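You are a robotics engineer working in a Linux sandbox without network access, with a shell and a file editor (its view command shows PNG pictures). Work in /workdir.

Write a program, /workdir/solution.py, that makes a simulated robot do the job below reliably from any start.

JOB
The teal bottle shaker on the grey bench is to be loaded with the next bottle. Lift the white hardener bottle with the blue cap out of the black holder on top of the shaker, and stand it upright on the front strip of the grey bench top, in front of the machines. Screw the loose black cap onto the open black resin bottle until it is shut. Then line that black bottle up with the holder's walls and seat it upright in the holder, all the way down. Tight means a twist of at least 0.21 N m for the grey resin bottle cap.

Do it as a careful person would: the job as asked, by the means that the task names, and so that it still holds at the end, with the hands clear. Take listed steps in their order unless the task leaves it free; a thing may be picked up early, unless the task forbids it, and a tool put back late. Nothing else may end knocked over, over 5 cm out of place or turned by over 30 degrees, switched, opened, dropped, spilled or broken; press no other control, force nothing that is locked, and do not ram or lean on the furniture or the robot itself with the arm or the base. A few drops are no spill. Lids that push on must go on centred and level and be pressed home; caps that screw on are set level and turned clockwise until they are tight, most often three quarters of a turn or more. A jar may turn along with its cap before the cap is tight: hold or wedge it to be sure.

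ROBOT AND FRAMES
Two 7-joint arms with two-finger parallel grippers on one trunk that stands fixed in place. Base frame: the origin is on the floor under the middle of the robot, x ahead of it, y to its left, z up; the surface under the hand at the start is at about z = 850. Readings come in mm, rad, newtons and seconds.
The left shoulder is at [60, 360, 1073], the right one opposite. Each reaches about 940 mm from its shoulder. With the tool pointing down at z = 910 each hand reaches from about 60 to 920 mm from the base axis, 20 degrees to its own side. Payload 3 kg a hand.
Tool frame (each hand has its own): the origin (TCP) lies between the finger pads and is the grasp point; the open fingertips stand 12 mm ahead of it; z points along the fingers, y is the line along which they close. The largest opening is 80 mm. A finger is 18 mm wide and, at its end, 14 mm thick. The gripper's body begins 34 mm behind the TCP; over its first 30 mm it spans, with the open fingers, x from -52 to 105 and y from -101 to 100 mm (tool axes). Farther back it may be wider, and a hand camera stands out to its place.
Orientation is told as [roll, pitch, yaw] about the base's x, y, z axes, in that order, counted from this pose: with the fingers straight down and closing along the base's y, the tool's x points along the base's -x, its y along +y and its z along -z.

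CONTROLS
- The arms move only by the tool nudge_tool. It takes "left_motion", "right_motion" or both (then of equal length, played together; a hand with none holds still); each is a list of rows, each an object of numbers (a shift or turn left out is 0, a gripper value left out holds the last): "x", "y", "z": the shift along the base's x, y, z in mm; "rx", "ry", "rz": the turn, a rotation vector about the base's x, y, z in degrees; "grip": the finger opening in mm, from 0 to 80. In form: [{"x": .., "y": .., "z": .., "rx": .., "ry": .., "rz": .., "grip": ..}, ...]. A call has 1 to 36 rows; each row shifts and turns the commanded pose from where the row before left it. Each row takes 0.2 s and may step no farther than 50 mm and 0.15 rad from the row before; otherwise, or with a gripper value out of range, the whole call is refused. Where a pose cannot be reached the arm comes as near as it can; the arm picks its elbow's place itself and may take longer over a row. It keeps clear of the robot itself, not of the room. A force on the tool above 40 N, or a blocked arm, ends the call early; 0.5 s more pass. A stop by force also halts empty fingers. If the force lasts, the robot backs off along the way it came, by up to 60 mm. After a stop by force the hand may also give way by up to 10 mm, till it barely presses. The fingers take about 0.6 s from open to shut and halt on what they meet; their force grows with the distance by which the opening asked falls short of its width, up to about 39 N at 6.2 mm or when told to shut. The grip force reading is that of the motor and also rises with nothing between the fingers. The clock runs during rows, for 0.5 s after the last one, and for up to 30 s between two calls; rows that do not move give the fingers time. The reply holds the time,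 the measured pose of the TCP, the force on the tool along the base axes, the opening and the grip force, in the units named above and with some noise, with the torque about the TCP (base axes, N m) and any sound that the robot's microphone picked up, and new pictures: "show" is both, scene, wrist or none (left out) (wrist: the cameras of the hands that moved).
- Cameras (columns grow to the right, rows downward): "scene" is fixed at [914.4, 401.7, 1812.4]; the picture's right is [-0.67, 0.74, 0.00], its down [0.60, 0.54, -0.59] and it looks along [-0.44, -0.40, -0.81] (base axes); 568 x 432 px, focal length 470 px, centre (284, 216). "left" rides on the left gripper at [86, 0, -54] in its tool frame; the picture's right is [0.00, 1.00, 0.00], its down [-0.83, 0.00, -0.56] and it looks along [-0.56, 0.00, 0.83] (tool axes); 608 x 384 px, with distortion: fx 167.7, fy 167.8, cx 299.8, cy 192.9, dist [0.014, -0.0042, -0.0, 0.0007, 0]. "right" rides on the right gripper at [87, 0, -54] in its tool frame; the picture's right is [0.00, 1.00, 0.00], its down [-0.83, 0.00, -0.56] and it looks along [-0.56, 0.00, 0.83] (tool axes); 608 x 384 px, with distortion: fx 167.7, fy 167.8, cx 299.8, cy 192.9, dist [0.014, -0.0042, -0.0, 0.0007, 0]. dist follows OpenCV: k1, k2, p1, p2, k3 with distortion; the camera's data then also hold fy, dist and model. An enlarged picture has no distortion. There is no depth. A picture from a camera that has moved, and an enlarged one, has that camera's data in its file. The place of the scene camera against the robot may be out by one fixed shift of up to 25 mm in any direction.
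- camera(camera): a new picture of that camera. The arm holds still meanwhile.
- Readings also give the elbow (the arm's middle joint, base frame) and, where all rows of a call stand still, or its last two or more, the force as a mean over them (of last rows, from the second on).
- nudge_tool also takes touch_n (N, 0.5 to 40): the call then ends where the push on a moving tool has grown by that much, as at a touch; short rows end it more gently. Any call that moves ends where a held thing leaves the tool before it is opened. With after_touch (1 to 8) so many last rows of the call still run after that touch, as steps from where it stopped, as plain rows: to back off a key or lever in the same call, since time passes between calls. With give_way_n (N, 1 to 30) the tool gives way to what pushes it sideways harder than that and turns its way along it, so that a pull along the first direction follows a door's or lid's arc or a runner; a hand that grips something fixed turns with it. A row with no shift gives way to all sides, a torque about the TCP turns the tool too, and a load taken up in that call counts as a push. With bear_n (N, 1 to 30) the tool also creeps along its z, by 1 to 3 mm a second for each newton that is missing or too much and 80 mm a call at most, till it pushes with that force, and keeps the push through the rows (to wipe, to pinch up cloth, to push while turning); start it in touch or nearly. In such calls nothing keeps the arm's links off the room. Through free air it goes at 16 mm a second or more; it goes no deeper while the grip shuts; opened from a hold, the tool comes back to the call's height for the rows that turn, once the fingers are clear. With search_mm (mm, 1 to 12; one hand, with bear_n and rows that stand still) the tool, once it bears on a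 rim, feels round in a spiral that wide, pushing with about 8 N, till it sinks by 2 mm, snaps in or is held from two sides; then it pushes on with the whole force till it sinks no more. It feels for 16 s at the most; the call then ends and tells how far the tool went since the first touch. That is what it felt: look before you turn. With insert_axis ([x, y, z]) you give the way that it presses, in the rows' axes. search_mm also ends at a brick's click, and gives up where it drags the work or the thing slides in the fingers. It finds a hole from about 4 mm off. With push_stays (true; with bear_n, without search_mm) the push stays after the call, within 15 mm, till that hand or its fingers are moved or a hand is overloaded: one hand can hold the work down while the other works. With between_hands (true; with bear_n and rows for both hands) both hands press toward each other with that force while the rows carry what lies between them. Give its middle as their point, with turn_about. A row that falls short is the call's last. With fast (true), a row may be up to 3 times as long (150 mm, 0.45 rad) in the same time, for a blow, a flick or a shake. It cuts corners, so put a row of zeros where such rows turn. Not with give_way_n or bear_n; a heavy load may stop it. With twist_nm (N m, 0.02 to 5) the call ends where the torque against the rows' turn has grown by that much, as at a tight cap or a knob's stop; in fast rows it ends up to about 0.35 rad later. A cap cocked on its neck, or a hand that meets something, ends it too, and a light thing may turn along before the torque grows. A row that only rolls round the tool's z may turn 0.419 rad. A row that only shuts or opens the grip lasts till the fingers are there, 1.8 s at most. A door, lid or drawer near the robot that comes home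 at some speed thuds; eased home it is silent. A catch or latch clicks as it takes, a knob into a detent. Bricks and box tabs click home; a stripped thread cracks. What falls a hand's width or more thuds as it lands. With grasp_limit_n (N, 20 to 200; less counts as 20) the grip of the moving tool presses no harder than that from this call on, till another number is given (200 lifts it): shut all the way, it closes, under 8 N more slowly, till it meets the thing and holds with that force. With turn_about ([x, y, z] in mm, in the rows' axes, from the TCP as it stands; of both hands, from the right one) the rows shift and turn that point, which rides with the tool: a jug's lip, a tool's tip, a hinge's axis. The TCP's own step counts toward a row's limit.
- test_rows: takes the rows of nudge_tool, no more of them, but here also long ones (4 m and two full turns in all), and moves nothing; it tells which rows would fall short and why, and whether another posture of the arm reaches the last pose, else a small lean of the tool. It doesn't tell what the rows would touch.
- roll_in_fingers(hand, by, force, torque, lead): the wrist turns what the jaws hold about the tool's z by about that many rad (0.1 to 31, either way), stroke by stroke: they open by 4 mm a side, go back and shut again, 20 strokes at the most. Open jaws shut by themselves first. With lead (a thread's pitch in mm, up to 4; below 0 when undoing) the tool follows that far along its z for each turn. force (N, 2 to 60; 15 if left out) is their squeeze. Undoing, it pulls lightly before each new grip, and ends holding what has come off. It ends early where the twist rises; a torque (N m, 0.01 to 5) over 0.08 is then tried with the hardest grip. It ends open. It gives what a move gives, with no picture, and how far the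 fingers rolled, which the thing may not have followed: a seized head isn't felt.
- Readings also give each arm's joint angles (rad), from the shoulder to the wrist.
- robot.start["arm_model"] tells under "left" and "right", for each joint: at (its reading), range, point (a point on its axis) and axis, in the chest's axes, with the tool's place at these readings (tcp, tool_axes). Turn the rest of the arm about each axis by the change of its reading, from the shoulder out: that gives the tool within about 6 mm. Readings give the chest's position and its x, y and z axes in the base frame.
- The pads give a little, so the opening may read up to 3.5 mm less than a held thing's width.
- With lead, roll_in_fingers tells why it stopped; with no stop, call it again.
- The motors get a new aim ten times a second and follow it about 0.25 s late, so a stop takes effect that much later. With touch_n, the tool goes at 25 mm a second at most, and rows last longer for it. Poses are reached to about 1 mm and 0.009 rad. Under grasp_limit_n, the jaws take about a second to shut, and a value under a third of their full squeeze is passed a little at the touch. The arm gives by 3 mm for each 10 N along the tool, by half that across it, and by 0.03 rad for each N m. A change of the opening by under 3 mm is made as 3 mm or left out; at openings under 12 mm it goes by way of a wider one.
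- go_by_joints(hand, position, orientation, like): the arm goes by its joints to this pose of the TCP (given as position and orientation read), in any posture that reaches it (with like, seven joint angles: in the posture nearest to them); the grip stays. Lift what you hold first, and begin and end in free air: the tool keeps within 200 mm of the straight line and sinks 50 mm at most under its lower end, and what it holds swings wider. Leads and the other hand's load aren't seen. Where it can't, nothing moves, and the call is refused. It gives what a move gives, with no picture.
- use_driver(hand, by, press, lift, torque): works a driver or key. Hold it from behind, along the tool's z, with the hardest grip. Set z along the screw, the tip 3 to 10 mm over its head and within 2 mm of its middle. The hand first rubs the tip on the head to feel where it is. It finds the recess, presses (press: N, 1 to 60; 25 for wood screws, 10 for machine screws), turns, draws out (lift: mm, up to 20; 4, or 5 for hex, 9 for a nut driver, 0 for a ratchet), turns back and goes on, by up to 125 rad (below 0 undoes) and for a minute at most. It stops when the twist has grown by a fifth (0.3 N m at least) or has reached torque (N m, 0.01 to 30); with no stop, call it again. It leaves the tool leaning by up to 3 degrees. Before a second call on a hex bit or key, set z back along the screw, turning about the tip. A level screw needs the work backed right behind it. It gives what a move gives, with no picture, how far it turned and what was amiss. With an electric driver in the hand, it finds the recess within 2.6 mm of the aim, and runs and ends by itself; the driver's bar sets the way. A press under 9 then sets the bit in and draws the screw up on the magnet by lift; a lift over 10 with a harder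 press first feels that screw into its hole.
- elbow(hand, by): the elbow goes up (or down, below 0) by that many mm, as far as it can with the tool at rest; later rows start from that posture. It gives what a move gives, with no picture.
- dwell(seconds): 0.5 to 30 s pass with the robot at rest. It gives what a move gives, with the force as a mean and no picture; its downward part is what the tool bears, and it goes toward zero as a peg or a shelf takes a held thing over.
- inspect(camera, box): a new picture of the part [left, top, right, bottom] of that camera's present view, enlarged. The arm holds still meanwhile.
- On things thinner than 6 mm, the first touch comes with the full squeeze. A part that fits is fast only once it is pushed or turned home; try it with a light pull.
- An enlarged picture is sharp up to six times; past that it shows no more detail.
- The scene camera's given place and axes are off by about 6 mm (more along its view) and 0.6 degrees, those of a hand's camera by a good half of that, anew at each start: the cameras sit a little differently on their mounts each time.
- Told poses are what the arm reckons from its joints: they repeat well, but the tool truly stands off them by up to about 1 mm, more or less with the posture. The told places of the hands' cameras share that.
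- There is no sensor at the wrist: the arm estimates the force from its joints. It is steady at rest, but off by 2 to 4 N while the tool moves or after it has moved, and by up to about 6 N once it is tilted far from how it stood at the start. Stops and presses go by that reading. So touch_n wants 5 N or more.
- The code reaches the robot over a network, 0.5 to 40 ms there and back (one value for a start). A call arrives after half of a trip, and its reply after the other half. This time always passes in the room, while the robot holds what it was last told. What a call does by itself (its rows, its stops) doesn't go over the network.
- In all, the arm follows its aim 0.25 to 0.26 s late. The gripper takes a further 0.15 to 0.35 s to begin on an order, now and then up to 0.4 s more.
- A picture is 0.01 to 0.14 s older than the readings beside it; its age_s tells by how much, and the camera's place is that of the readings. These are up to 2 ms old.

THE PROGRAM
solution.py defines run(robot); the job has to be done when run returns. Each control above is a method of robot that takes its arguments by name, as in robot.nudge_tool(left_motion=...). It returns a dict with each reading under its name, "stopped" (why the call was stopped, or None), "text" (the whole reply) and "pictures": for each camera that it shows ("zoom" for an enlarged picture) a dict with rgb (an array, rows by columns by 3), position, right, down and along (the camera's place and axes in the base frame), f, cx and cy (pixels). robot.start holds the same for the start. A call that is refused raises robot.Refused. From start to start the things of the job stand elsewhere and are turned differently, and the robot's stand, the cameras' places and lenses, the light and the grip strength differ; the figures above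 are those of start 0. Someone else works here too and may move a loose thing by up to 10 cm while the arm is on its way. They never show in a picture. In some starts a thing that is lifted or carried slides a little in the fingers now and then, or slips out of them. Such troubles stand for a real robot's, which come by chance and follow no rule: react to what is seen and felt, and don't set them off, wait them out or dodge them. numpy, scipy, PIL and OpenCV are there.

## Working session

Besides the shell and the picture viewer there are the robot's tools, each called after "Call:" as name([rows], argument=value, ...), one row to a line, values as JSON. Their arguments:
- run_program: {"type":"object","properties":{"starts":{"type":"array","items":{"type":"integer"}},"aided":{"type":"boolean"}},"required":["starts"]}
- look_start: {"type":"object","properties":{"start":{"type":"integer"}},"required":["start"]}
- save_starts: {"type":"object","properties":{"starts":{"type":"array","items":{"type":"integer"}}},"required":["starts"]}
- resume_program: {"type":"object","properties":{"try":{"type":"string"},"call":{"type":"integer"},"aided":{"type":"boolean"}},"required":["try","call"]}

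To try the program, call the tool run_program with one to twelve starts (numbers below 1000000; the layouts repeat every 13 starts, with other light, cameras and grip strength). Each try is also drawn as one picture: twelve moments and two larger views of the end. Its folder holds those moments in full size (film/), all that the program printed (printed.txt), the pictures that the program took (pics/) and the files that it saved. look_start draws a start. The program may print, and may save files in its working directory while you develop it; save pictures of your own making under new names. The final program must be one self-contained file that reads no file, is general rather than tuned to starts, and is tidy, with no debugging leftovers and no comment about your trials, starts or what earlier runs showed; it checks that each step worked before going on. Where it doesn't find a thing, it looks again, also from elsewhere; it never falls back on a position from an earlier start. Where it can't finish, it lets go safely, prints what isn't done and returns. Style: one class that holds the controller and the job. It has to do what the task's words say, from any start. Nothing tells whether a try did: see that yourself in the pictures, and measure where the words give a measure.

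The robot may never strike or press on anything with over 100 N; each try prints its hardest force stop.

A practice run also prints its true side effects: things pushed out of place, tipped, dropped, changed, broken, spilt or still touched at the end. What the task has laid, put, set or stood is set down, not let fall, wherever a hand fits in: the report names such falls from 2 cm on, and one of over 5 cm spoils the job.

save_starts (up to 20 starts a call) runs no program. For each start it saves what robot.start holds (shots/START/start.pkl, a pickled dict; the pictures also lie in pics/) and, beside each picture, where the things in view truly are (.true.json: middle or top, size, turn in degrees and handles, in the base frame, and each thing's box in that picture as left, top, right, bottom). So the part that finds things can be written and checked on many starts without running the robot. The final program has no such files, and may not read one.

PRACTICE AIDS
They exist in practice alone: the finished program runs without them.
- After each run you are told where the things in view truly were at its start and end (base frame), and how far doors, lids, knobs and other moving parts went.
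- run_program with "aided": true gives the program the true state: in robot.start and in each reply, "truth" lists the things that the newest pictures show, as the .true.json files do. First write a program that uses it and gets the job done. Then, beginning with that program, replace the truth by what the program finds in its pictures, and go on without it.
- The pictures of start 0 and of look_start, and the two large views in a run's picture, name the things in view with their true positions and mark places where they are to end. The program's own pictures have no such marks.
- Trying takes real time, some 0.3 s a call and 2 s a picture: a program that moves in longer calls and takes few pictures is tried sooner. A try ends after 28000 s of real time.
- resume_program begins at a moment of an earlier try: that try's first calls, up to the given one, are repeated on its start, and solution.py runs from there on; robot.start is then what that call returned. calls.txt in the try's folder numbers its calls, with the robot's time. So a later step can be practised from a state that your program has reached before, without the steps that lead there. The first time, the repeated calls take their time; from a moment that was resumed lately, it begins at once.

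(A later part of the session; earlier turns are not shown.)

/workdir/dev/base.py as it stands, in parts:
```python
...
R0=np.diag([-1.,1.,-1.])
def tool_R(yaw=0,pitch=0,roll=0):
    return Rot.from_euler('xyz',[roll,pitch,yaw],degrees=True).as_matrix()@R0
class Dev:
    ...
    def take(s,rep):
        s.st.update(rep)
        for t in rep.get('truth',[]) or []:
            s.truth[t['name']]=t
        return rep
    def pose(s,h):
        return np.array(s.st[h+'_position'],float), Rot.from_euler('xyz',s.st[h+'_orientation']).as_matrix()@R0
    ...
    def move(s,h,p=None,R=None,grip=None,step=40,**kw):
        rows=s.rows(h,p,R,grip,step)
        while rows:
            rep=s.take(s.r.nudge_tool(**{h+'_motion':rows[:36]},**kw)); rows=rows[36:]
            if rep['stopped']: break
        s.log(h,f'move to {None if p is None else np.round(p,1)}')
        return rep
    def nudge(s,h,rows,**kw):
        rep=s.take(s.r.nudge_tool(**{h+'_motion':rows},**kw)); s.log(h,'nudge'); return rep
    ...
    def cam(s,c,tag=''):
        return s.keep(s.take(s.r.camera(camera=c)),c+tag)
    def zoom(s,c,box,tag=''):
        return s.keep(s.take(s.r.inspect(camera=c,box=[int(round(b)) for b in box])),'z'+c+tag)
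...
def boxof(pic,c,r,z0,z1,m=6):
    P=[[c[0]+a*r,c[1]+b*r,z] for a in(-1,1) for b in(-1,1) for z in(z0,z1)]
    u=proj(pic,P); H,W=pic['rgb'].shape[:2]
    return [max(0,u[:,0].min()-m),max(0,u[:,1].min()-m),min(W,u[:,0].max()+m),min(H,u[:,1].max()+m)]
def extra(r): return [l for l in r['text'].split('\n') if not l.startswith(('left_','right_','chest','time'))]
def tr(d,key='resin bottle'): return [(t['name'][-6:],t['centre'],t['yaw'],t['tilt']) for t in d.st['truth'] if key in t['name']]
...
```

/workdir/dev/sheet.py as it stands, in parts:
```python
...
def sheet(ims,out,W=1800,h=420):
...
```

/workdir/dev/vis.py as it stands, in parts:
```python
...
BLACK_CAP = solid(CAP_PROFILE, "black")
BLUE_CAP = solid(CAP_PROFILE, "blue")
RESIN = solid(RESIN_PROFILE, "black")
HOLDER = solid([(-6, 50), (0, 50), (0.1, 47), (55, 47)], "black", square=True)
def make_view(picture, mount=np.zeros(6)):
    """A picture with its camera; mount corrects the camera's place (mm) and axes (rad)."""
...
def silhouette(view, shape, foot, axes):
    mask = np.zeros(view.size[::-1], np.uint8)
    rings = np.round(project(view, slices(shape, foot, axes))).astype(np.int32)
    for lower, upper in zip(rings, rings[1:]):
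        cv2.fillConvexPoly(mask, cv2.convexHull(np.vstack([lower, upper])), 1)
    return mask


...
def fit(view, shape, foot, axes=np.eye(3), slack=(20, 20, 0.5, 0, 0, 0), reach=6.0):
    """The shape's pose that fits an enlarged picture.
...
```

```bash
cd /workdir && cat dev/base.py dev/e7.py && cat dev/t1.py && cat dev/sheet.py dev/out.sh dev/kin.py
```

```text
import pickle, numpy as np, cv2
from scipy.spatial.transform import Rotation as Rot
R0=np.diag([-1.,1.,-1.])
def tool_R(yaw=0,pitch=0,roll=0):
    return Rot.from_euler('xyz',[roll,pitch,yaw],degrees=True).as_matrix()@R0
class Dev:
    def __init__(s,robot):
        s.r=robot; s.st=dict(robot.start); s.n=0; s.truth={}
        s.take(robot.start)
    def take(s,rep):
        s.st.update(rep)
        for t in rep.get('truth',[]) or []:
            s.truth[t['name']]=t
        return rep
    def pose(s,h):
        return np.array(s.st[h+'_position'],float), Rot.from_euler('xyz',s.st[h+'_orientation']).as_matrix()@R0
    def rows(s,h,p=None,R=None,grip=None,step=40,rstep=0.13):
        p0,Rn=s.pose(h)
        d=np.zeros(3) if p is None else np.array(p,float)-p0
        rv=np.zeros(3) if R is None else Rot.from_matrix(R@Rn.T).as_rotvec()
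        n=max(1,int(np.ceil(max(np.linalg.norm(d)/step,np.linalg.norm(rv)/rstep))))
        rows=[dict(zip(['x','y','z','rx','ry','rz'],map(float,np.r_[d/n,np.degrees(rv)/n]))) for _ in range(n)]
        if grip is not None: rows[0]['grip']=grip
        return rows
    def move(s,h,p=None,R=None,grip=None,step=40,**kw):
        rows=s.rows(h,p,R,grip,step)
        while rows:
            rep=s.take(s.r.nudge_tool(**{h+'_motion':rows[:36]},**kw)); rows=rows[36:]
            if rep['stopped']: break
        s.log(h,f'move to {None if p is None else np.round(p,1)}')
        return rep
    def nudge(s,h,rows,**kw):
        rep=s.take(s.r.nudge_tool(**{h+'_motion':rows},**kw)); s.log(h,'nudge'); return rep
    def log(s,h,m=''):
        t=s.st
        print(f"t={t['time_s']} {h} {m} pos={t[h+'_position']} ori={t[h+'_orientation']} F={t[h+'_contact_force']} T={t[h+'_wrist_torque']} w={t[h+'_grip_width']} gf={t[h+'_grasp_force']} stop={t['stopped']}")
    def keep(s,rep,tag):
        s.n+=1
        pickle.dump({**{k:v for k,v in s.st.items() if k not in('pictures','arm_model')},**rep},open(f'p{s.n:03d}_{tag}.pkl','wb'))
        return rep
    def cam(s,c,tag=''):
        return s.keep(s.take(s.r.camera(camera=c)),c+tag)
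    def zoom(s,c,box,tag=''):
        return s.keep(s.take(s.r.inspect(camera=c,box=[int(round(b)) for b in box])),'z'+c+tag)
def proj(pic,P):
    P=np.atleast_2d(np.array(P,float))-pic['position']
    z=P@pic['along']; x=P@pic['right']/z; y=P@pic['down']/z
    if 'dist' in pic:
        k1,k2,p1,p2,k3=pic['dist']; r2=x*x+y*y; k=1+r2*(k1+r2*(k2+r2*k3))
        x,y=x*k+2*p1*x*y+p2*(r2+2*x*x), y*k+p1*(r2+2*y*y)+2*p2*x*y
    return np.c_[pic['cx']+pic['f']*x,pic['cy']+pic.get('fy',pic['f'])*y]
def boxof(pic,c,r,z0,z1,m=6):
    P=[[c[0]+a*r,c[1]+b*r,z] for a in(-1,1) for b in(-1,1) for z in(z0,z1)]
    u=proj(pic,P); H,W=pic['rgb'].shape[:2]
    return [max(0,u[:,0].min()-m),max(0,u[:,1].min()-m),min(W,u[:,0].max()+m),min(H,u[:,1].max()+m)]
def extra(r): return [l for l in r['text'].split('\n') if not l.startswith(('left_','right_','chest','time'))]
def tr(d,key='resin bottle'): return [(t['name'][-6:],t['centre'],t['yaw'],t['tilt']) for t in d.st['truth'] if key in t['name']]
import warnings; warnings.simplefilter('ignore')
def rpy(R): return [float(a) for a in Rot.from_matrix(R@R0.T).as_euler('xyz')]
def both(d): return f"L: F={d.st['left_contact_force']} T={d.st['left_wrist_torque']} p={d.st['left_position']}"
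def run(robot):
    d=Dev(robot); T=d.truth
    d.log=lambda *a:None
    g=lambda n: np.array(T[n].get('centre',T[n].get('top')),float)
    names=['hardener bottle','grey resin bottle','grey resin bottle cap']
    last={}; out=open('log.txt','w')
    def mv(h,p,R=None,step=40,tag='',held=None,rows=None,**kw):
        if rows: r=d.nudge(h,rows,show='wrist',**kw)
        else: r=d.move(h,p,R,step=step,show='wrist',**kw)
        d.keep(r,tag)
        P,_=d.pose(h); msg=''
        for n in names:
            c=g(n)
            if n==held or (held==names[1] and n==names[2]): msg+=f' | {n[-9:]} rel {(c-P).round(0)} tilt {T[n]["tilt"]}'
            elif n in last and np.abs(c-last[n]).max()>2: msg+=f' | MOVED {n} {last[n]}->{c} tilt {T[n]["tilt"]}'
            last[n]=c
        if p is not None and np.linalg.norm(P-p)>4: msg+=f' | SHORT {P}'
        print(d.st['time_s'],tag,P.round(0),'w',d.st[h+'_grip_width'],'gf',d.st[h+'_grasp_force'],'Fz',d.st[h+'_contact_force'][2],msg,[e[:70] for e in extra(r) if 'joints allow' not in e],file=out,flush=True)
    E=g('resin bench front edge'); W=np.array([E[0]+230,E[1]-550,946])
    d.move('left',[300,560,1230])
    C=g(names[2]); B=g(names[1]); M=(B+C)/2
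    for y in (0,75,150): mv('right',[M[0],M[1],1120],tool_R(y),tag='cal')
    mv('right',[M[0],M[1],1170],tool_R(0),tag='cal')
    R=tool_R(10,-25); Hc=g('hardener bottle cap')
    mv('right',Hc+[-20,0,70],R,tag='overH')
    Hc=g('hardener bottle cap')
    mv('right',Hc+[-8,0,35],R,tag='overH2',step=20)
    Hc=g('hardener bottle cap')
    mv('right',Hc,R,step=15,tag='atH')
    H=names[0]
    mv('right',None,rows=[{'grip':0},{},{}],tag='gripH',held=H)
    mv('right',Hc+[0,0,20],R,step=10,tag='lift',held=H)
    mv('right',Hc+[0,0,95],R,step=20,tag='lift2',held=H)
    S=np.array([E[0],E[1]-85,0])
    mv('right',[E[0]+60,Hc[1]+100,1185],tool_R(25,-25),tag='carry',held=H,step=30)
    mv('right',[S[0],S[1],1180],tool_R(45,-25),tag='carry2',held=H,step=30)
    mv('right',[S[0],S[1],1010],None,step=25,tag='lower',held=H)
    mv('right',None,rows=[{'z':-3}]*10,touch_n=6,tag='touch',held=H)
    d.nudge('right',[{'grip':80},{},{}]); last.pop(H)
    mv('right',[S[0],S[1],1120],None,tag='placed')
    C=g(names[2])
    mv('right',[C[0],C[1],1120],tool_R(60,0),tag='overC')
    C=g(names[2]); B=g(names[1]); yaw=np.degrees(np.arctan2(*(B-C)[1::-1]))
    mv('right',[C[0],C[1],1060],tool_R(yaw,0),tag='overC2')
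    C=g(names[2])
    mv('right',[C[0],C[1],910],None,tag='overC3')
    C=g(names[2])
    mv('right',[C[0],C[1],865],None,step=10,tag='atC')
    H=names[2]
    mv('right',None,rows=[{'grip':0},{},{}],tag='gripC',held=H)
    mv('right',[C[0],C[1],900],None,step=15,tag='liftC',held=H)
    mv('right',[C[0],C[1],1060],None,tag='liftC2',held=H)
    B=g(names[1])
    mv('right',[B[0]+10,B[1]-110,1130],tool_R(90),tag='waitC',held=H)
    B=g(names[1])
    R=tool_R(-10,-90)@np.diag([-1,-1,1]); ax=R[:,2]
    G=np.array([B[0],B[1],910])-6*ax
    d.take(robot.go_by_joints(hand='left',position=[float(a) for a in G-ax*110+[0,0,60]],orientation=rpy(R),like=[1.63,0.77,-0.79,2.03,-2.26,0.86,0]))
    mv('left',G-ax*70,R,step=20,tag='preL')
    B=g(names[1]); G=np.array([B[0],B[1],910])-6*ax
    mv('left',G-ax*50,R,step=20,tag='preL2')
    mv('left',G,R,step=10,tag='atL')
    mv('left',None,rows=[{'grip':0},{},{}],tag='gripL')
    B=g(names[1])
    mv('right',[B[0],B[1],1080],tool_R(90,0),tag='overB',held=H)
    mv('right',[B[0],B[1],1040],tool_R(90,0),step=10,tag='overB2',held=H)
    mv('right',None,rows=[{'z':-2}]*15,touch_n=6,tag='onB',held=H)
    r=d.take(robot.roll_in_fingers(hand='right',by=9,force=20,torque=0.35,lead=3)); print(extra(r),file=out); last.pop(H)
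    mv('right',None,rows=[{'z':20}]*3,tag='capped')
    mv('left',None,rows=[{'grip':80},{}],tag='openL')
    mv('left',G-ax*90,R,step=15,tag='backL')
    d.take(robot.go_by_joints(hand='left',position=[300,500,1200],orientation=[0,0,0],like=[0,0,0,1.9,0,1.4,0]))
    B=g(names[1]); R=tool_R(10,-25)
    mv('right',[B[0]-8,B[1],1060],R,tag='overB3')
    B=g(names[1])
    d.nudge('right',[{'grip':80}])
    mv('right',[B[0],B[1],1012],R,step=15,tag='atB')
    H=names[1]
    mv('right',None,rows=[{'grip':0},{},{}],tag='gripB',held=H)
    mv('right',[B[0],B[1],1035],R,step=10,tag='liftB',held=H)
    mv('right',[B[0],B[1],1185],R,step=25,tag='liftB2',held=H)
    mv('right',[W[0],W[1],1185],R,step=25,tag='overW',held=H)
    mv('right',[W[0],W[1],1125],R,step=10,tag='inW',held=H)
    mv('right',None,rows=[{'z':-3}]*10,touch_n=7,tag='seat',held=H)
    d.nudge('right',[{'grip':80},{},{}]); last.pop(H); last.pop(names[2])
    mv('right',[W[0]-30,W[1],1190],R,step=20,tag='done')
import sys,pickle,glob,json,time; sys.path.insert(0,'dev')
from vis import *
np.set_printoptions(precision=1,suppress=True)
def truth(L): return {t['name']:t for t in L}
items=[]
for s in range(13):
    d=pickle.load(open(f'shots/{s}/start.pkl','rb')); items.append((f's{s}',d['pictures']['right'],truth(json.load(open(f'shots/{s}/pics/000_right.true.json'))['things'])))
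for f in sorted(glob.glob('runs/009*/p00[1-4]_cal.pkl'))[::3]:
    d=pickle.load(open(f,'rb')); items.append((f[14:22],d['pictures']['right'],truth(d['truth'])))
for name,p,T in items:
    v=make_view(p); out=name; t=time.time()
    for shape,n in((BLACK_CAP,'grey resin bottle cap'),(RESIN,'grey resin bottle'),(BLUE_CAP,'hardener bottle cap')):
        z=T[n]['foot_top_z'][0]
        r=best_places(v,shape,(400,950),(-500,200),z)
        out+=' | '+' '.join('%.2f'%s+(str((pl[:2]-T[n]['centre'][:2]).round())if k<2 else '') for k,(s,pl) in enumerate(r))
    print(out,'%.1f'%(time.time()-t))
import sys,pickle,glob,cv2,numpy as np
def sheet(ims,out,W=1800,h=420):
    rows=[];cur=[];w=0
    for im in ims:
        im=cv2.resize(im,(max(1,int(im.shape[1]*h/im.shape[0])),h),interpolation=cv2.INTER_AREA if im.shape[0]>h else cv2.INTER_CUBIC)[:,:W]
        if w+im.shape[1]>W and cur: rows.append(cur);cur=[];w=0
        cur.append(im);w+=im.shape[1]
    rows.append(cur)
    R=[np.hstack(r) for r in rows]; M=max(r.shape[1] for r in R)
    cv2.imwrite(out,np.vstack([np.pad(r,((0,0),(0,M-r.shape[1]),(0,0))) for r in R]))
if __name__=='__main__':
    ims=[]
    for f in sys.argv[3:]:
        if f.endswith('.pkl'):
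            for c,p in pickle.load(open(f,'rb'))['pictures'].items():
                im=p['rgb'][:,:,::-1].copy(); cv2.putText(im,f.split('/')[-1][:-4],(3,18),0,0.6,(0,255,255),1); ims.append(im)
        else: ims.append(cv2.imread(f))
    sheet(ims,sys.argv[1],h=int(sys.argv[2]))
#!/bin/bash
# print the output of the newest (or given) run
d=${1:-$(ls -d /workdir/runs/*/ | sort | tail -1)}
echo $d; cat $d/printed.txt
import sys; sys.path.insert(0,'/workdir/dev')
from base import *
from scipy.optimize import least_squares
st=pickle.load(open('/workdir/shots/0/start.pkl','rb'))
class Kin:
    def __init__(s,h,st=st):
        m=st['arm_model'][h]; s.m={k:np.array(v,float) for k,v in m.items()}; s.c=np.array(st['chest position'])
    def fk(s,q):
        m=s.m; R=np.eye(3); t=np.zeros(3); pts=[]; ax=[]
        for i in range(7):
            pts.append(R@m['point'][i]+t+s.c); ax.append(R@m['axis'][i])
            Ri=Rot.from_rotvec(m['axis'][i]/np.linalg.norm(m['axis'][i])*(q[i]-m['at'][i])).as_matrix()
            t=t+R@(m['point'][i]-Ri@m['point'][i]); R=R@Ri
        return R@m['tcp']+t+s.c, R@m['tool_axes'].T, np.array(pts), np.array(ax)
    def ik(s,p,R,q0,w=0.02):
        lo,hi=s.m['range'].T
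        def f(q):
            P,Q,_,_=s.fk(q)
            return np.r_[(P-p)/100,Rot.from_matrix(Q@R.T).as_rotvec(),w*(q-q0)]
        r=least_squares(f,np.clip(q0,lo+.01,hi-.01),bounds=(lo,hi))
        return r.x,np.linalg.norm(r.fun[:6]),min((r.x-lo).min(),(hi-r.x).min())
if __name__=='__main__':
    np.set_printoptions(precision=2,suppress=True,linewidth=200)
    k=Kin('left'); rng=np.random.default_rng(0); lo,hi=k.m['range'].T
    for yaw in (-15,-35,-55):
      for pitch in (-90,-75):
        R=tool_R(yaw,pitch)@np.diag([-1,-1,1]); out=[]
        for i in range(40):
            q,e,mg=k.ik(np.array([565,-100,915.]),R,rng.uniform(lo,hi),w=0.001)
            if e<0.01: out.append((mg,q))
        out.sort(key=lambda a:-a[0])
        print(yaw,pitch)
        for mg,q in out[:4]:
            _,_,pts,_=k.fk(q); print('  ',round(mg,2),q,'elbow',pts[3].round(),'wrist',pts[4].round())
```

```bash
cd /workdir && ls runs/002_start4 runs/009_start111 && python dev/sheet.py v/a.png 440 runs/002_start4/p003*.pkl runs/002_start4/p004*.pkl runs/002_start4/p005*.pkl runs/002_start4/p007*.pkl runs/002_start4/p010*.pkl && python - <<'E'
import pickle,json
d=pickle.load(open('runs/009_start111/p001_cal.pkl','rb'))
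for t in d['truth']: print(json.dumps(t)[:420])
E
```

```text
runs/002_start4:
calls.txt
film
film.png
p001_zscenebottle.pkl
p002_zsceneholder.pkl
p003_zrightbottle.pkl
p004_zrightcap.pkl
p005_zrightholder.pkl
p006_rightoverH.pkl
p007_zrightoverH.pkl
p008_scene.pkl
p009_rightoverC.pkl
p010_zrightoverC.pkl
p011_zrightfingers.pkl
p012_rightwall.pkl
pics
printed.txt
solution.py

runs/009_start111:
calls.txt
film
film.png
log.txt
p001_cal.pkl
p002_cal.pkl
p003_cal.pkl
p004_cal.pkl
p005_overH.pkl
p006_overH2.pkl
p007_atH.pkl
p008_gripH.pkl
p009_lift.pkl
p010_lift2.pkl
p011_carry.pkl
p012_carry2.pkl
p013_lower.pkl
p014_touch.pkl
p015_placed.pkl
p016_overC.pkl
p017_overC2.pkl
p018_overC3.pkl
p019_atC.pkl
p020_gripC.pkl
p021_liftC.pkl
p022_liftC2.pkl
p023_waitC.pkl
p024_preL.pkl
p025_preL2.pkl
p026_atL.pkl
p027_gripL.pkl
p028_overB.pkl
p029_overB2.pkl
p030_onB.pkl
p031_capped.pkl
p032_openL.pkl
p033_backL.pkl
p034_overB3.pkl
p035_atB.pkl
p036_gripB.pkl
p037_liftB.pkl
p038_liftB2.pkl
p039_overW.pkl
p040_inW.pkl
p041_seat.pkl
p042_done.pkl
pics
printed.txt
solution.py
{"name": "hardener bottle", "centre": [740.0, -190.0, 1020.0], "size": [64.0, 64.0, 148.0], "yaw": 90.0, "tilt": 0, "foot_top_z": [946.0, 1094.0]}
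{"name": "resin bench front edge", "top": [510.0, 360.0, 850.0], "size": [1400.0, 140.0], "yaw": -90.0}
{"name": "grey resin bottle", "centre": [533.0, -105.0, 934.0], "size": [72.0, 72.0, 168.0], "yaw": -131.0, "tilt": 0, "foot_top_z": [850.0, 1018.0]}
{"name": "hardener bottle cap", "centre": [740.0, -190.0, 1087.0], "size": [40.0, 40.0, 20.0], "yaw": 90.0, "tilt": 0, "foot_top_z": [1077.0, 1097.0]}
{"name": "bottle shaker mix button", "centre": [645.0, -175.0, 898.0], "handles": [[643.0, -175.0, 898.0]], "moves": "slides", "axis": [1.0, 0.0, 0.0], "now": -0.0, "shut_open": [0.0, 3.0]}
{"name": "bottle shaker power switch", "centre": [645.0, -135.0, 902.0], "handles": [[641.0, -135.0, 914.0]], "moves": "turns", "axis": [0.0, 1.0, 0.0], "pivot": [646.0, -135.0, 902.0], "now": -7.0, "shut_open": [-7.0, 7.0]}
{"name": "grey resin bottle cap", "centre": [500.0, -250.0, 860.0], "size": [40.0, 40.0, 20.0], "yaw": 90.0, "tilt": 0, "foot_top_z": [850.0, 870.0]}
{"name": "bottle shaker holder", "centre": [740.0, -190.0, 960.0], "moves": "slides", "axis": [0.0, -1.0, 0.0], "now": -0.0, "shut_open": [-8.0, 8.0]}
{"name": "bottle shaker", "centre": [740.0, -190.0, 892.0], "size": [170.0, 180.0, 85.0], "yaw": -90.0, "tilt": 0, "foot_top_z": [850.0, 935.0]}
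{"name": "bottle shaker plug", "centre": [690.0, -345.0, 882.0], "size": [36.0, 40.0, 43.0], "yaw": 90.0, "tilt": 0, "foot_top_z": [860.0, 903.0]}
{"name": "sooty hot end", "centre": [520.0, 80.0, 873.0], "size": [20.0, 14.0, 47.0], "yaw": -90.0, "tilt": 0, "foot_top_z": [850.0, 897.0]}
{"name": "stirring stick", "centre": [646.0, -460.0, 920.0], "size": [14.0, 4.0, 150.0], "yaw": 90.0, "tilt": 29, "foot_top_z": [854.0, 987.0]}
{"name": "stirrer pot", "centre": [630.0, -460.0, 890.0], "size": [60.0, 60.0, 80.0], "yaw": 90.0, "tilt": 0, "foot_top_z": [850.0, 930.0]}
{"name": "bottle shaker cord", "centre": [780.0, -316.0, 865.0], "corners": [[720.0, -345.0, 893.0], [748.0, -347.0, 859.0], [830.0, -250.0, 870.0], [830.0, -250.0, 870.0]], "top_z": 900.0}
{"name": "ultrasonic cleaner lid", "centre": [754.0, 130.0, 1005.0], "handles": [[651.0, 130.0, 1005.0]], "moves": "turns", "axis": [0.0, 1.0, 0.0], "pivot": [843.0, 130.0, 1005.0], "now": -0.0, "shut_open": [0.0, 95.0]}
{"name": "sooty hot end", "centre": [520.0, 150.0, 873.0], "size": [20.0, 14.0, 47.0], "yaw": -90.0, "tilt": 0, "foot_top_z": [850.0, 897.0]}
```

View /workdir/v/a.png

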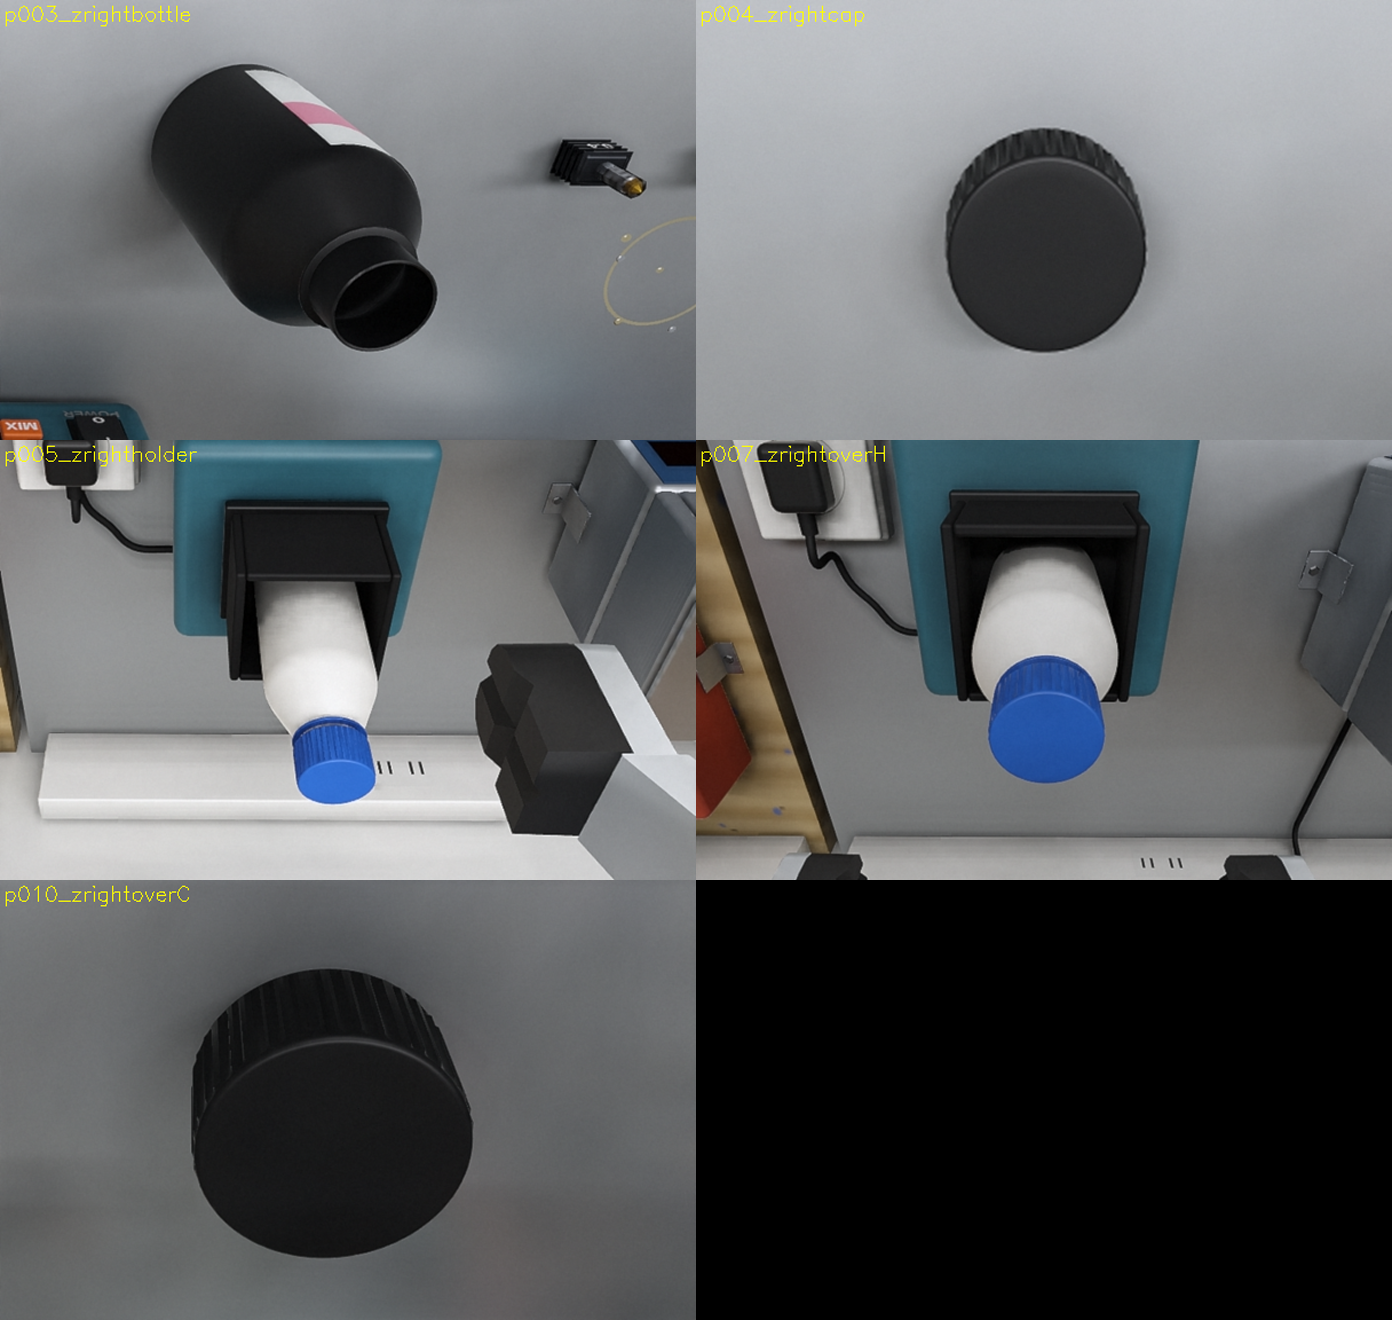

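```bash
cd /workdir && cat > dev/t2.py <<'E'
import sys,pickle,glob,json,time; sys.path.insert(0,'dev')
from vis import *
from sheet import sheet
np.set_printoptions(precision=2,suppress=True)
def draw(r):
    im=r.view.rgb[:,:,::-1].copy()
    m=silhouette(r.view,r.shape,r.foot,r.axes)
    c,_=cv2.findContours(m,cv2.RETR_EXTERNAL,cv2.CHAIN_APPROX_NONE)
    cv2.drawContours(im,c,-1,(255,255,0),1)
    for p,e in zip(r.edges.pixels,r.error): cv2.circle(im,(int(round(p[0])),int(round(p[1]))),1,(0,255,0) if abs(e)<.6 else (0,0,255),-1)
    return im
if __name__=='__main__':
    ims=[]
    T={t['name']:t for t in json.load(open('shots/4/pics/000_right.true.json'))['things']}
    for f,shape,n in(('p003*',RESIN,'grey resin bottle'),('p004*',BLACK_CAP,'grey resin bottle cap'),('p010*',BLACK_CAP,'grey resin bottle cap'),('p005*',BLUE_CAP,'hardener bottle cap'),('p007*',BLUE_CAP,'hardener bottle cap'),('p005*',HOLDER,'bottle shaker holder'),('p007*',HOLDER,'bottle shaker holder')):
        d=pickle.load(open(glob.glob('runs/002_start4/'+f)[0],'rb')); p=d['pictures']['zoom']
        v=make_view(p); c=np.array(T[n]['centre'],float); c[2]=T[n].get('foot_top_z',[946])[0]
        t=time.time(); r=fit(v,shape,c); print(f,p['rgb'].shape,round(p['f']),r.foot-c,round(r.support,2),np.median(np.abs(r.error)),time.time()-t)
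        ims.append(draw(r))
    sheet(ims,'v/a.png',h=380)
E
python dev/t2.py
```

```text
p003* (384, 608, 3) 910 [ 5.57  0.88 -0.64] 0.57 0.35027710445546545 0.31419849395751953
p004* (384, 608, 3) 2023 [ 4.78  1.33 -0.39] 0.74 0.20612775313803014 0.09792709350585938
p010* (384, 608, 3) 921 [ 3.38  0.52 -0.49] 0.54 0.1914059379814284 0.09811234474182129
p005* (384, 608, 3) 703 [-0.42 -1.42 -0.23] 0.5 0.6017252647109974 0.0881507396697998
p007* (384, 608, 3) 428 [ 0.85  1.08 -0.17] 0.71 0.3472259906701904 0.12871360778808594
p005* (384, 608, 3) 703 [-1.43 -1.25 -0.24] 0.77 0.20343301689054333 0.0964975357055664
p007* (384, 608, 3) 428 [ 2.27  1.5  -0.85] 0.51 0.2626570875530836 0.13759541511535645
```

View /workdir/v/a.png

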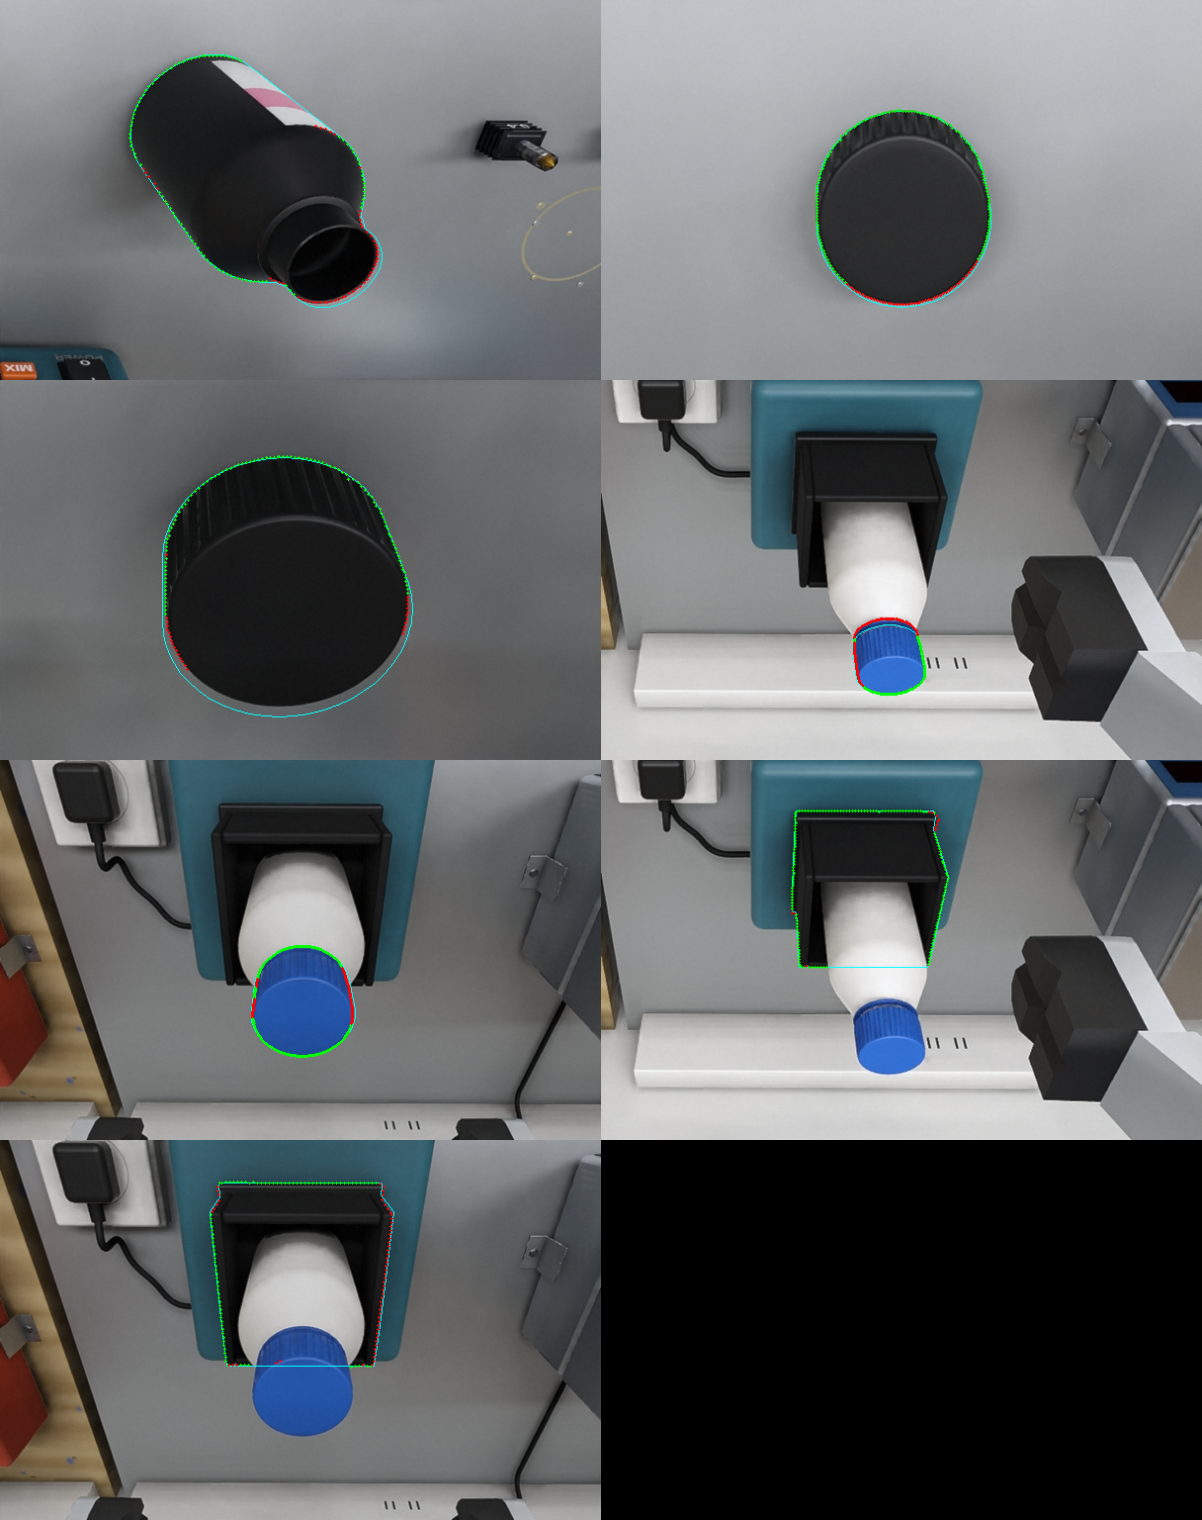

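```bash
cd /workdir && cat > dev/e8.py <<'E'
import warnings; warnings.simplefilter('ignore')
def rpy(R): return [float(a) for a in Rot.from_matrix(R@R0.T).as_euler('xyz')]
def run(robot):
    d=Dev(robot); T=d.truth
    d.log=lambda *a:None
    g=lambda n: np.array(T[n].get('centre',T[n].get('top')),float)
    HB,RB,RC,HC='hardener bottle','grey resin bottle','grey resin bottle cap','hardener bottle cap'
    out=open('log.txt','w')
    def mv(h,p,R=None,step=40,tag='',rows=None,**kw):
        r=d.nudge(h,rows,**kw) if rows else d.move(h,p,R,step=step,**kw)
        P,_=d.pose(h); msg=''
        if p is not None and np.linalg.norm(P-p)>4: msg+=f' | SHORT {P}'
        if tag or msg: print(d.st['time_s'],tag,P.round(1),'w',d.st[h+'_grip_width'],'F',d.st[h+'_contact_force'],'j4',d.st[h+'_joint angles'][3],msg,[e[:70] for e in extra(r) if 'joints allow' not in e],file=out,flush=True)
    def zs(tag,names,cam='right'):
        pic=d.cam(cam,tag)['pictures'][cam]
        for n in names:
            if n=='holder': b=boxof(pic,W,55,935,1001)
            else:
                c=g(n); s=T[n]['size']; b=boxof(pic,c,s[0]/2+2,c[2]-s[2]/2,c[2]+s[2]/2+4,m=4)
            if b[2]-b[0]<10 or b[3]-b[1]<10: continue
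            d.zoom(cam,b,tag+'_'+{HB:'HB',RB:'RB',RC:'RC',HC:'HC'}.get(n,n))
    E=g('resin bench front edge'); W=np.array([E[0]+230,E[1]-550,946])
    d.move('left',[300,560,1230])
    C=g(RC); B=g(RB); M=(B+C)/2
    for y in (150,75,0):
        mv('right',[M[0],M[1],1120],tool_R(y)); zs(f'cal{y}',[RB,RC])
    mv('right',[M[0]+30,M[1],1130],tool_R(10,-35)); zs('calT',[RB,RC,HC,'holder'])
    mv('right',[E[0]+20,E[1]-200,1180],tool_R(20,0)); zs('strip',[RB])
    R=tool_R(10,-40); Hc=g(HC)
    mv('right',Hc+[-80,0,100],R); zs('overH',[HC,HB,'holder'])
    mv('right',Hc+[-20,0,40],R); zs('overH2',[HC,HB,'holder'])
    mv('right',Hc,R,step=15,tag='atH')
    mv('right',None,rows=[{'grip':0},{},{}],tag='gripH'); zs('gripH',[HC])
    mv('right',Hc+[0,0,95],R,step=15,tag='lift2'); zs('liftH',[HB])
    S=np.array([E[0],E[1]-125,0])
    mv('right',[S[0],S[1],1180],tool_R(50,-40),tag='carry2',step=30); zs('carryH',[HB])
    mv('right',[S[0],S[1],1010],None,step=25,tag='lower'); zs('lowerH',[HB])
    mv('right',None,rows=[{'z':-3}]*10,touch_n=6,tag='touch')
    d.nudge('right',[{'grip':80},{},{}])
    mv('right',[S[0]-30,S[1]-35,1080],None,tag='placed'); zs('placed',[HB,HC])
    mv('right',[W[0]-60,W[1],1150],tool_R(10,-15),tag='overW0'); zs('emptyW',['holder'])
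    mv('right',[W[0],W[1],1130],tool_R(10,-25),tag='overW1'); zs('emptyW1',['holder'])
    C=g(RC); B=g(RB); yaw=np.degrees(np.arctan2(*(B-C)[1::-1]))
    mv('right',[C[0],C[1],1120],tool_R(yaw,0))
    mv('right',[C[0],C[1],1060],tool_R(yaw,0)); zs('overC',[RC,RB])
    mv('right',[C[0],C[1],910],None); zs('overC3',[RC])
    C=g(RC)
    mv('right',[C[0],C[1],865],None,step=10,tag='atC')
    mv('right',None,rows=[{'grip':0},{},{}],tag='gripC'); zs('gripC',[RC])
    mv('right',[C[0],C[1],900],None,step=15); zs('liftC',[RC])
    mv('right',[C[0],C[1],1060],None); zs('liftC2',[RC])
    B=g(RB)
    mv('right',[B[0]+10,B[1]-110,1130],tool_R(90)); zs('waitC',[RC,RB])
    R=tool_R(-10,-90)@np.diag([-1,-1,1]); ax=R[:,2]
    G=np.array([B[0],B[1],910])-6*ax
    d.take(robot.go_by_joints(hand='left',position=[float(a) for a in G-ax*110+[0,0,60]],orientation=rpy(R),like=[1.63,0.77,-0.79,2.03,-2.26,0.86,0]))
    mv('left',G-ax*60,R,step=20); zs('preL',[RB]); zs('preL',[RB],'left')
    mv('left',G,R,step=10,tag='atL')
    mv('left',None,rows=[{'grip':0},{},{}],tag='gripL'); zs('gripL',[RB])
    B=g(RB)
    mv('right',[B[0],B[1],1080],tool_R(90,0)); zs('overB',[RC,RB])
    for off in ([1.5,0],[0,2],[-2.5,0],[0,-3],[4,0],[0,0]):
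        mv('right',[B[0]+off[0],B[1]+off[1],1040],tool_R(90,0),step=10)
        mv('right',None,rows=[{'z':-2}]*15,touch_n=6,tag=f'onB {off}')
        d.cam('right','onB'); print('    ',tr(d),file=out)
        if any(off): mv('right',None,rows=[{'z':10}]*2)
    r=d.take(robot.roll_in_fingers(hand='right',by=9,force=20,torque=0.35,lead=3)); print(extra(r),file=out)
    mv('right',None,rows=[{'z':20}]*3,tag='capped'); zs('capped',[RC],'left')
    mv('left',None,rows=[{'grip':80},{}])
    mv('left',G-ax*90,R,step=15)
    d.take(robot.go_by_joints(hand='left',position=[300,500,1200],orientation=[0,0,0],like=[0,0,0,1.9,0,1.4,0]))
    B=g(RB)
    for y in (130,30,-70):
        a=np.radians(y); mv('right',[B[0]-70*np.cos(a),B[1]-70*np.sin(a),1070],tool_R(y,-10),tag=f'label{y}'); zs(f'label{y}',[RB])
    dl=-((T[RB]['yaw']+45)%90-45)
    R=tool_R(10-dl,-35)
    mv('right',[B[0],B[1],1070],R); d.nudge('right',[{'grip':80}])
    mv('right',np.r_[B[:2],1012]-45*R[:,2],R); zs('overB3',[RB,RC])
    B=g(RB)
    mv('right',[B[0],B[1],1012],R,step=15,tag='atB')
    mv('right',None,rows=[{'grip':0},{},{}],tag='gripB'); zs('gripB',[RB])
    mv('right',[B[0],B[1],1190],R,step=20,tag='liftB2'); zs('liftB',[RB])
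    R=tool_R(10,-35)
    mv('right',[W[0],W[1],1185],R,step=25,tag='overW'); zs('overW',[RB,'holder'])
    mv('right',[W[0],W[1],1125],R,step=10,tag='inW')
    mv('right',None,rows=[{'z':-3}]*10,touch_n=7,tag='seat')
    d.nudge('right',[{'grip':80},{},{}])
    mv('right',[W[0]-50,W[1],1180],R,step=20,tag='done'); zs('done',[RB,RC])
    print(tr(d),file=out)
E
cat dev/base.py dev/e8.py > solution.py
```

```text
(no output)
```

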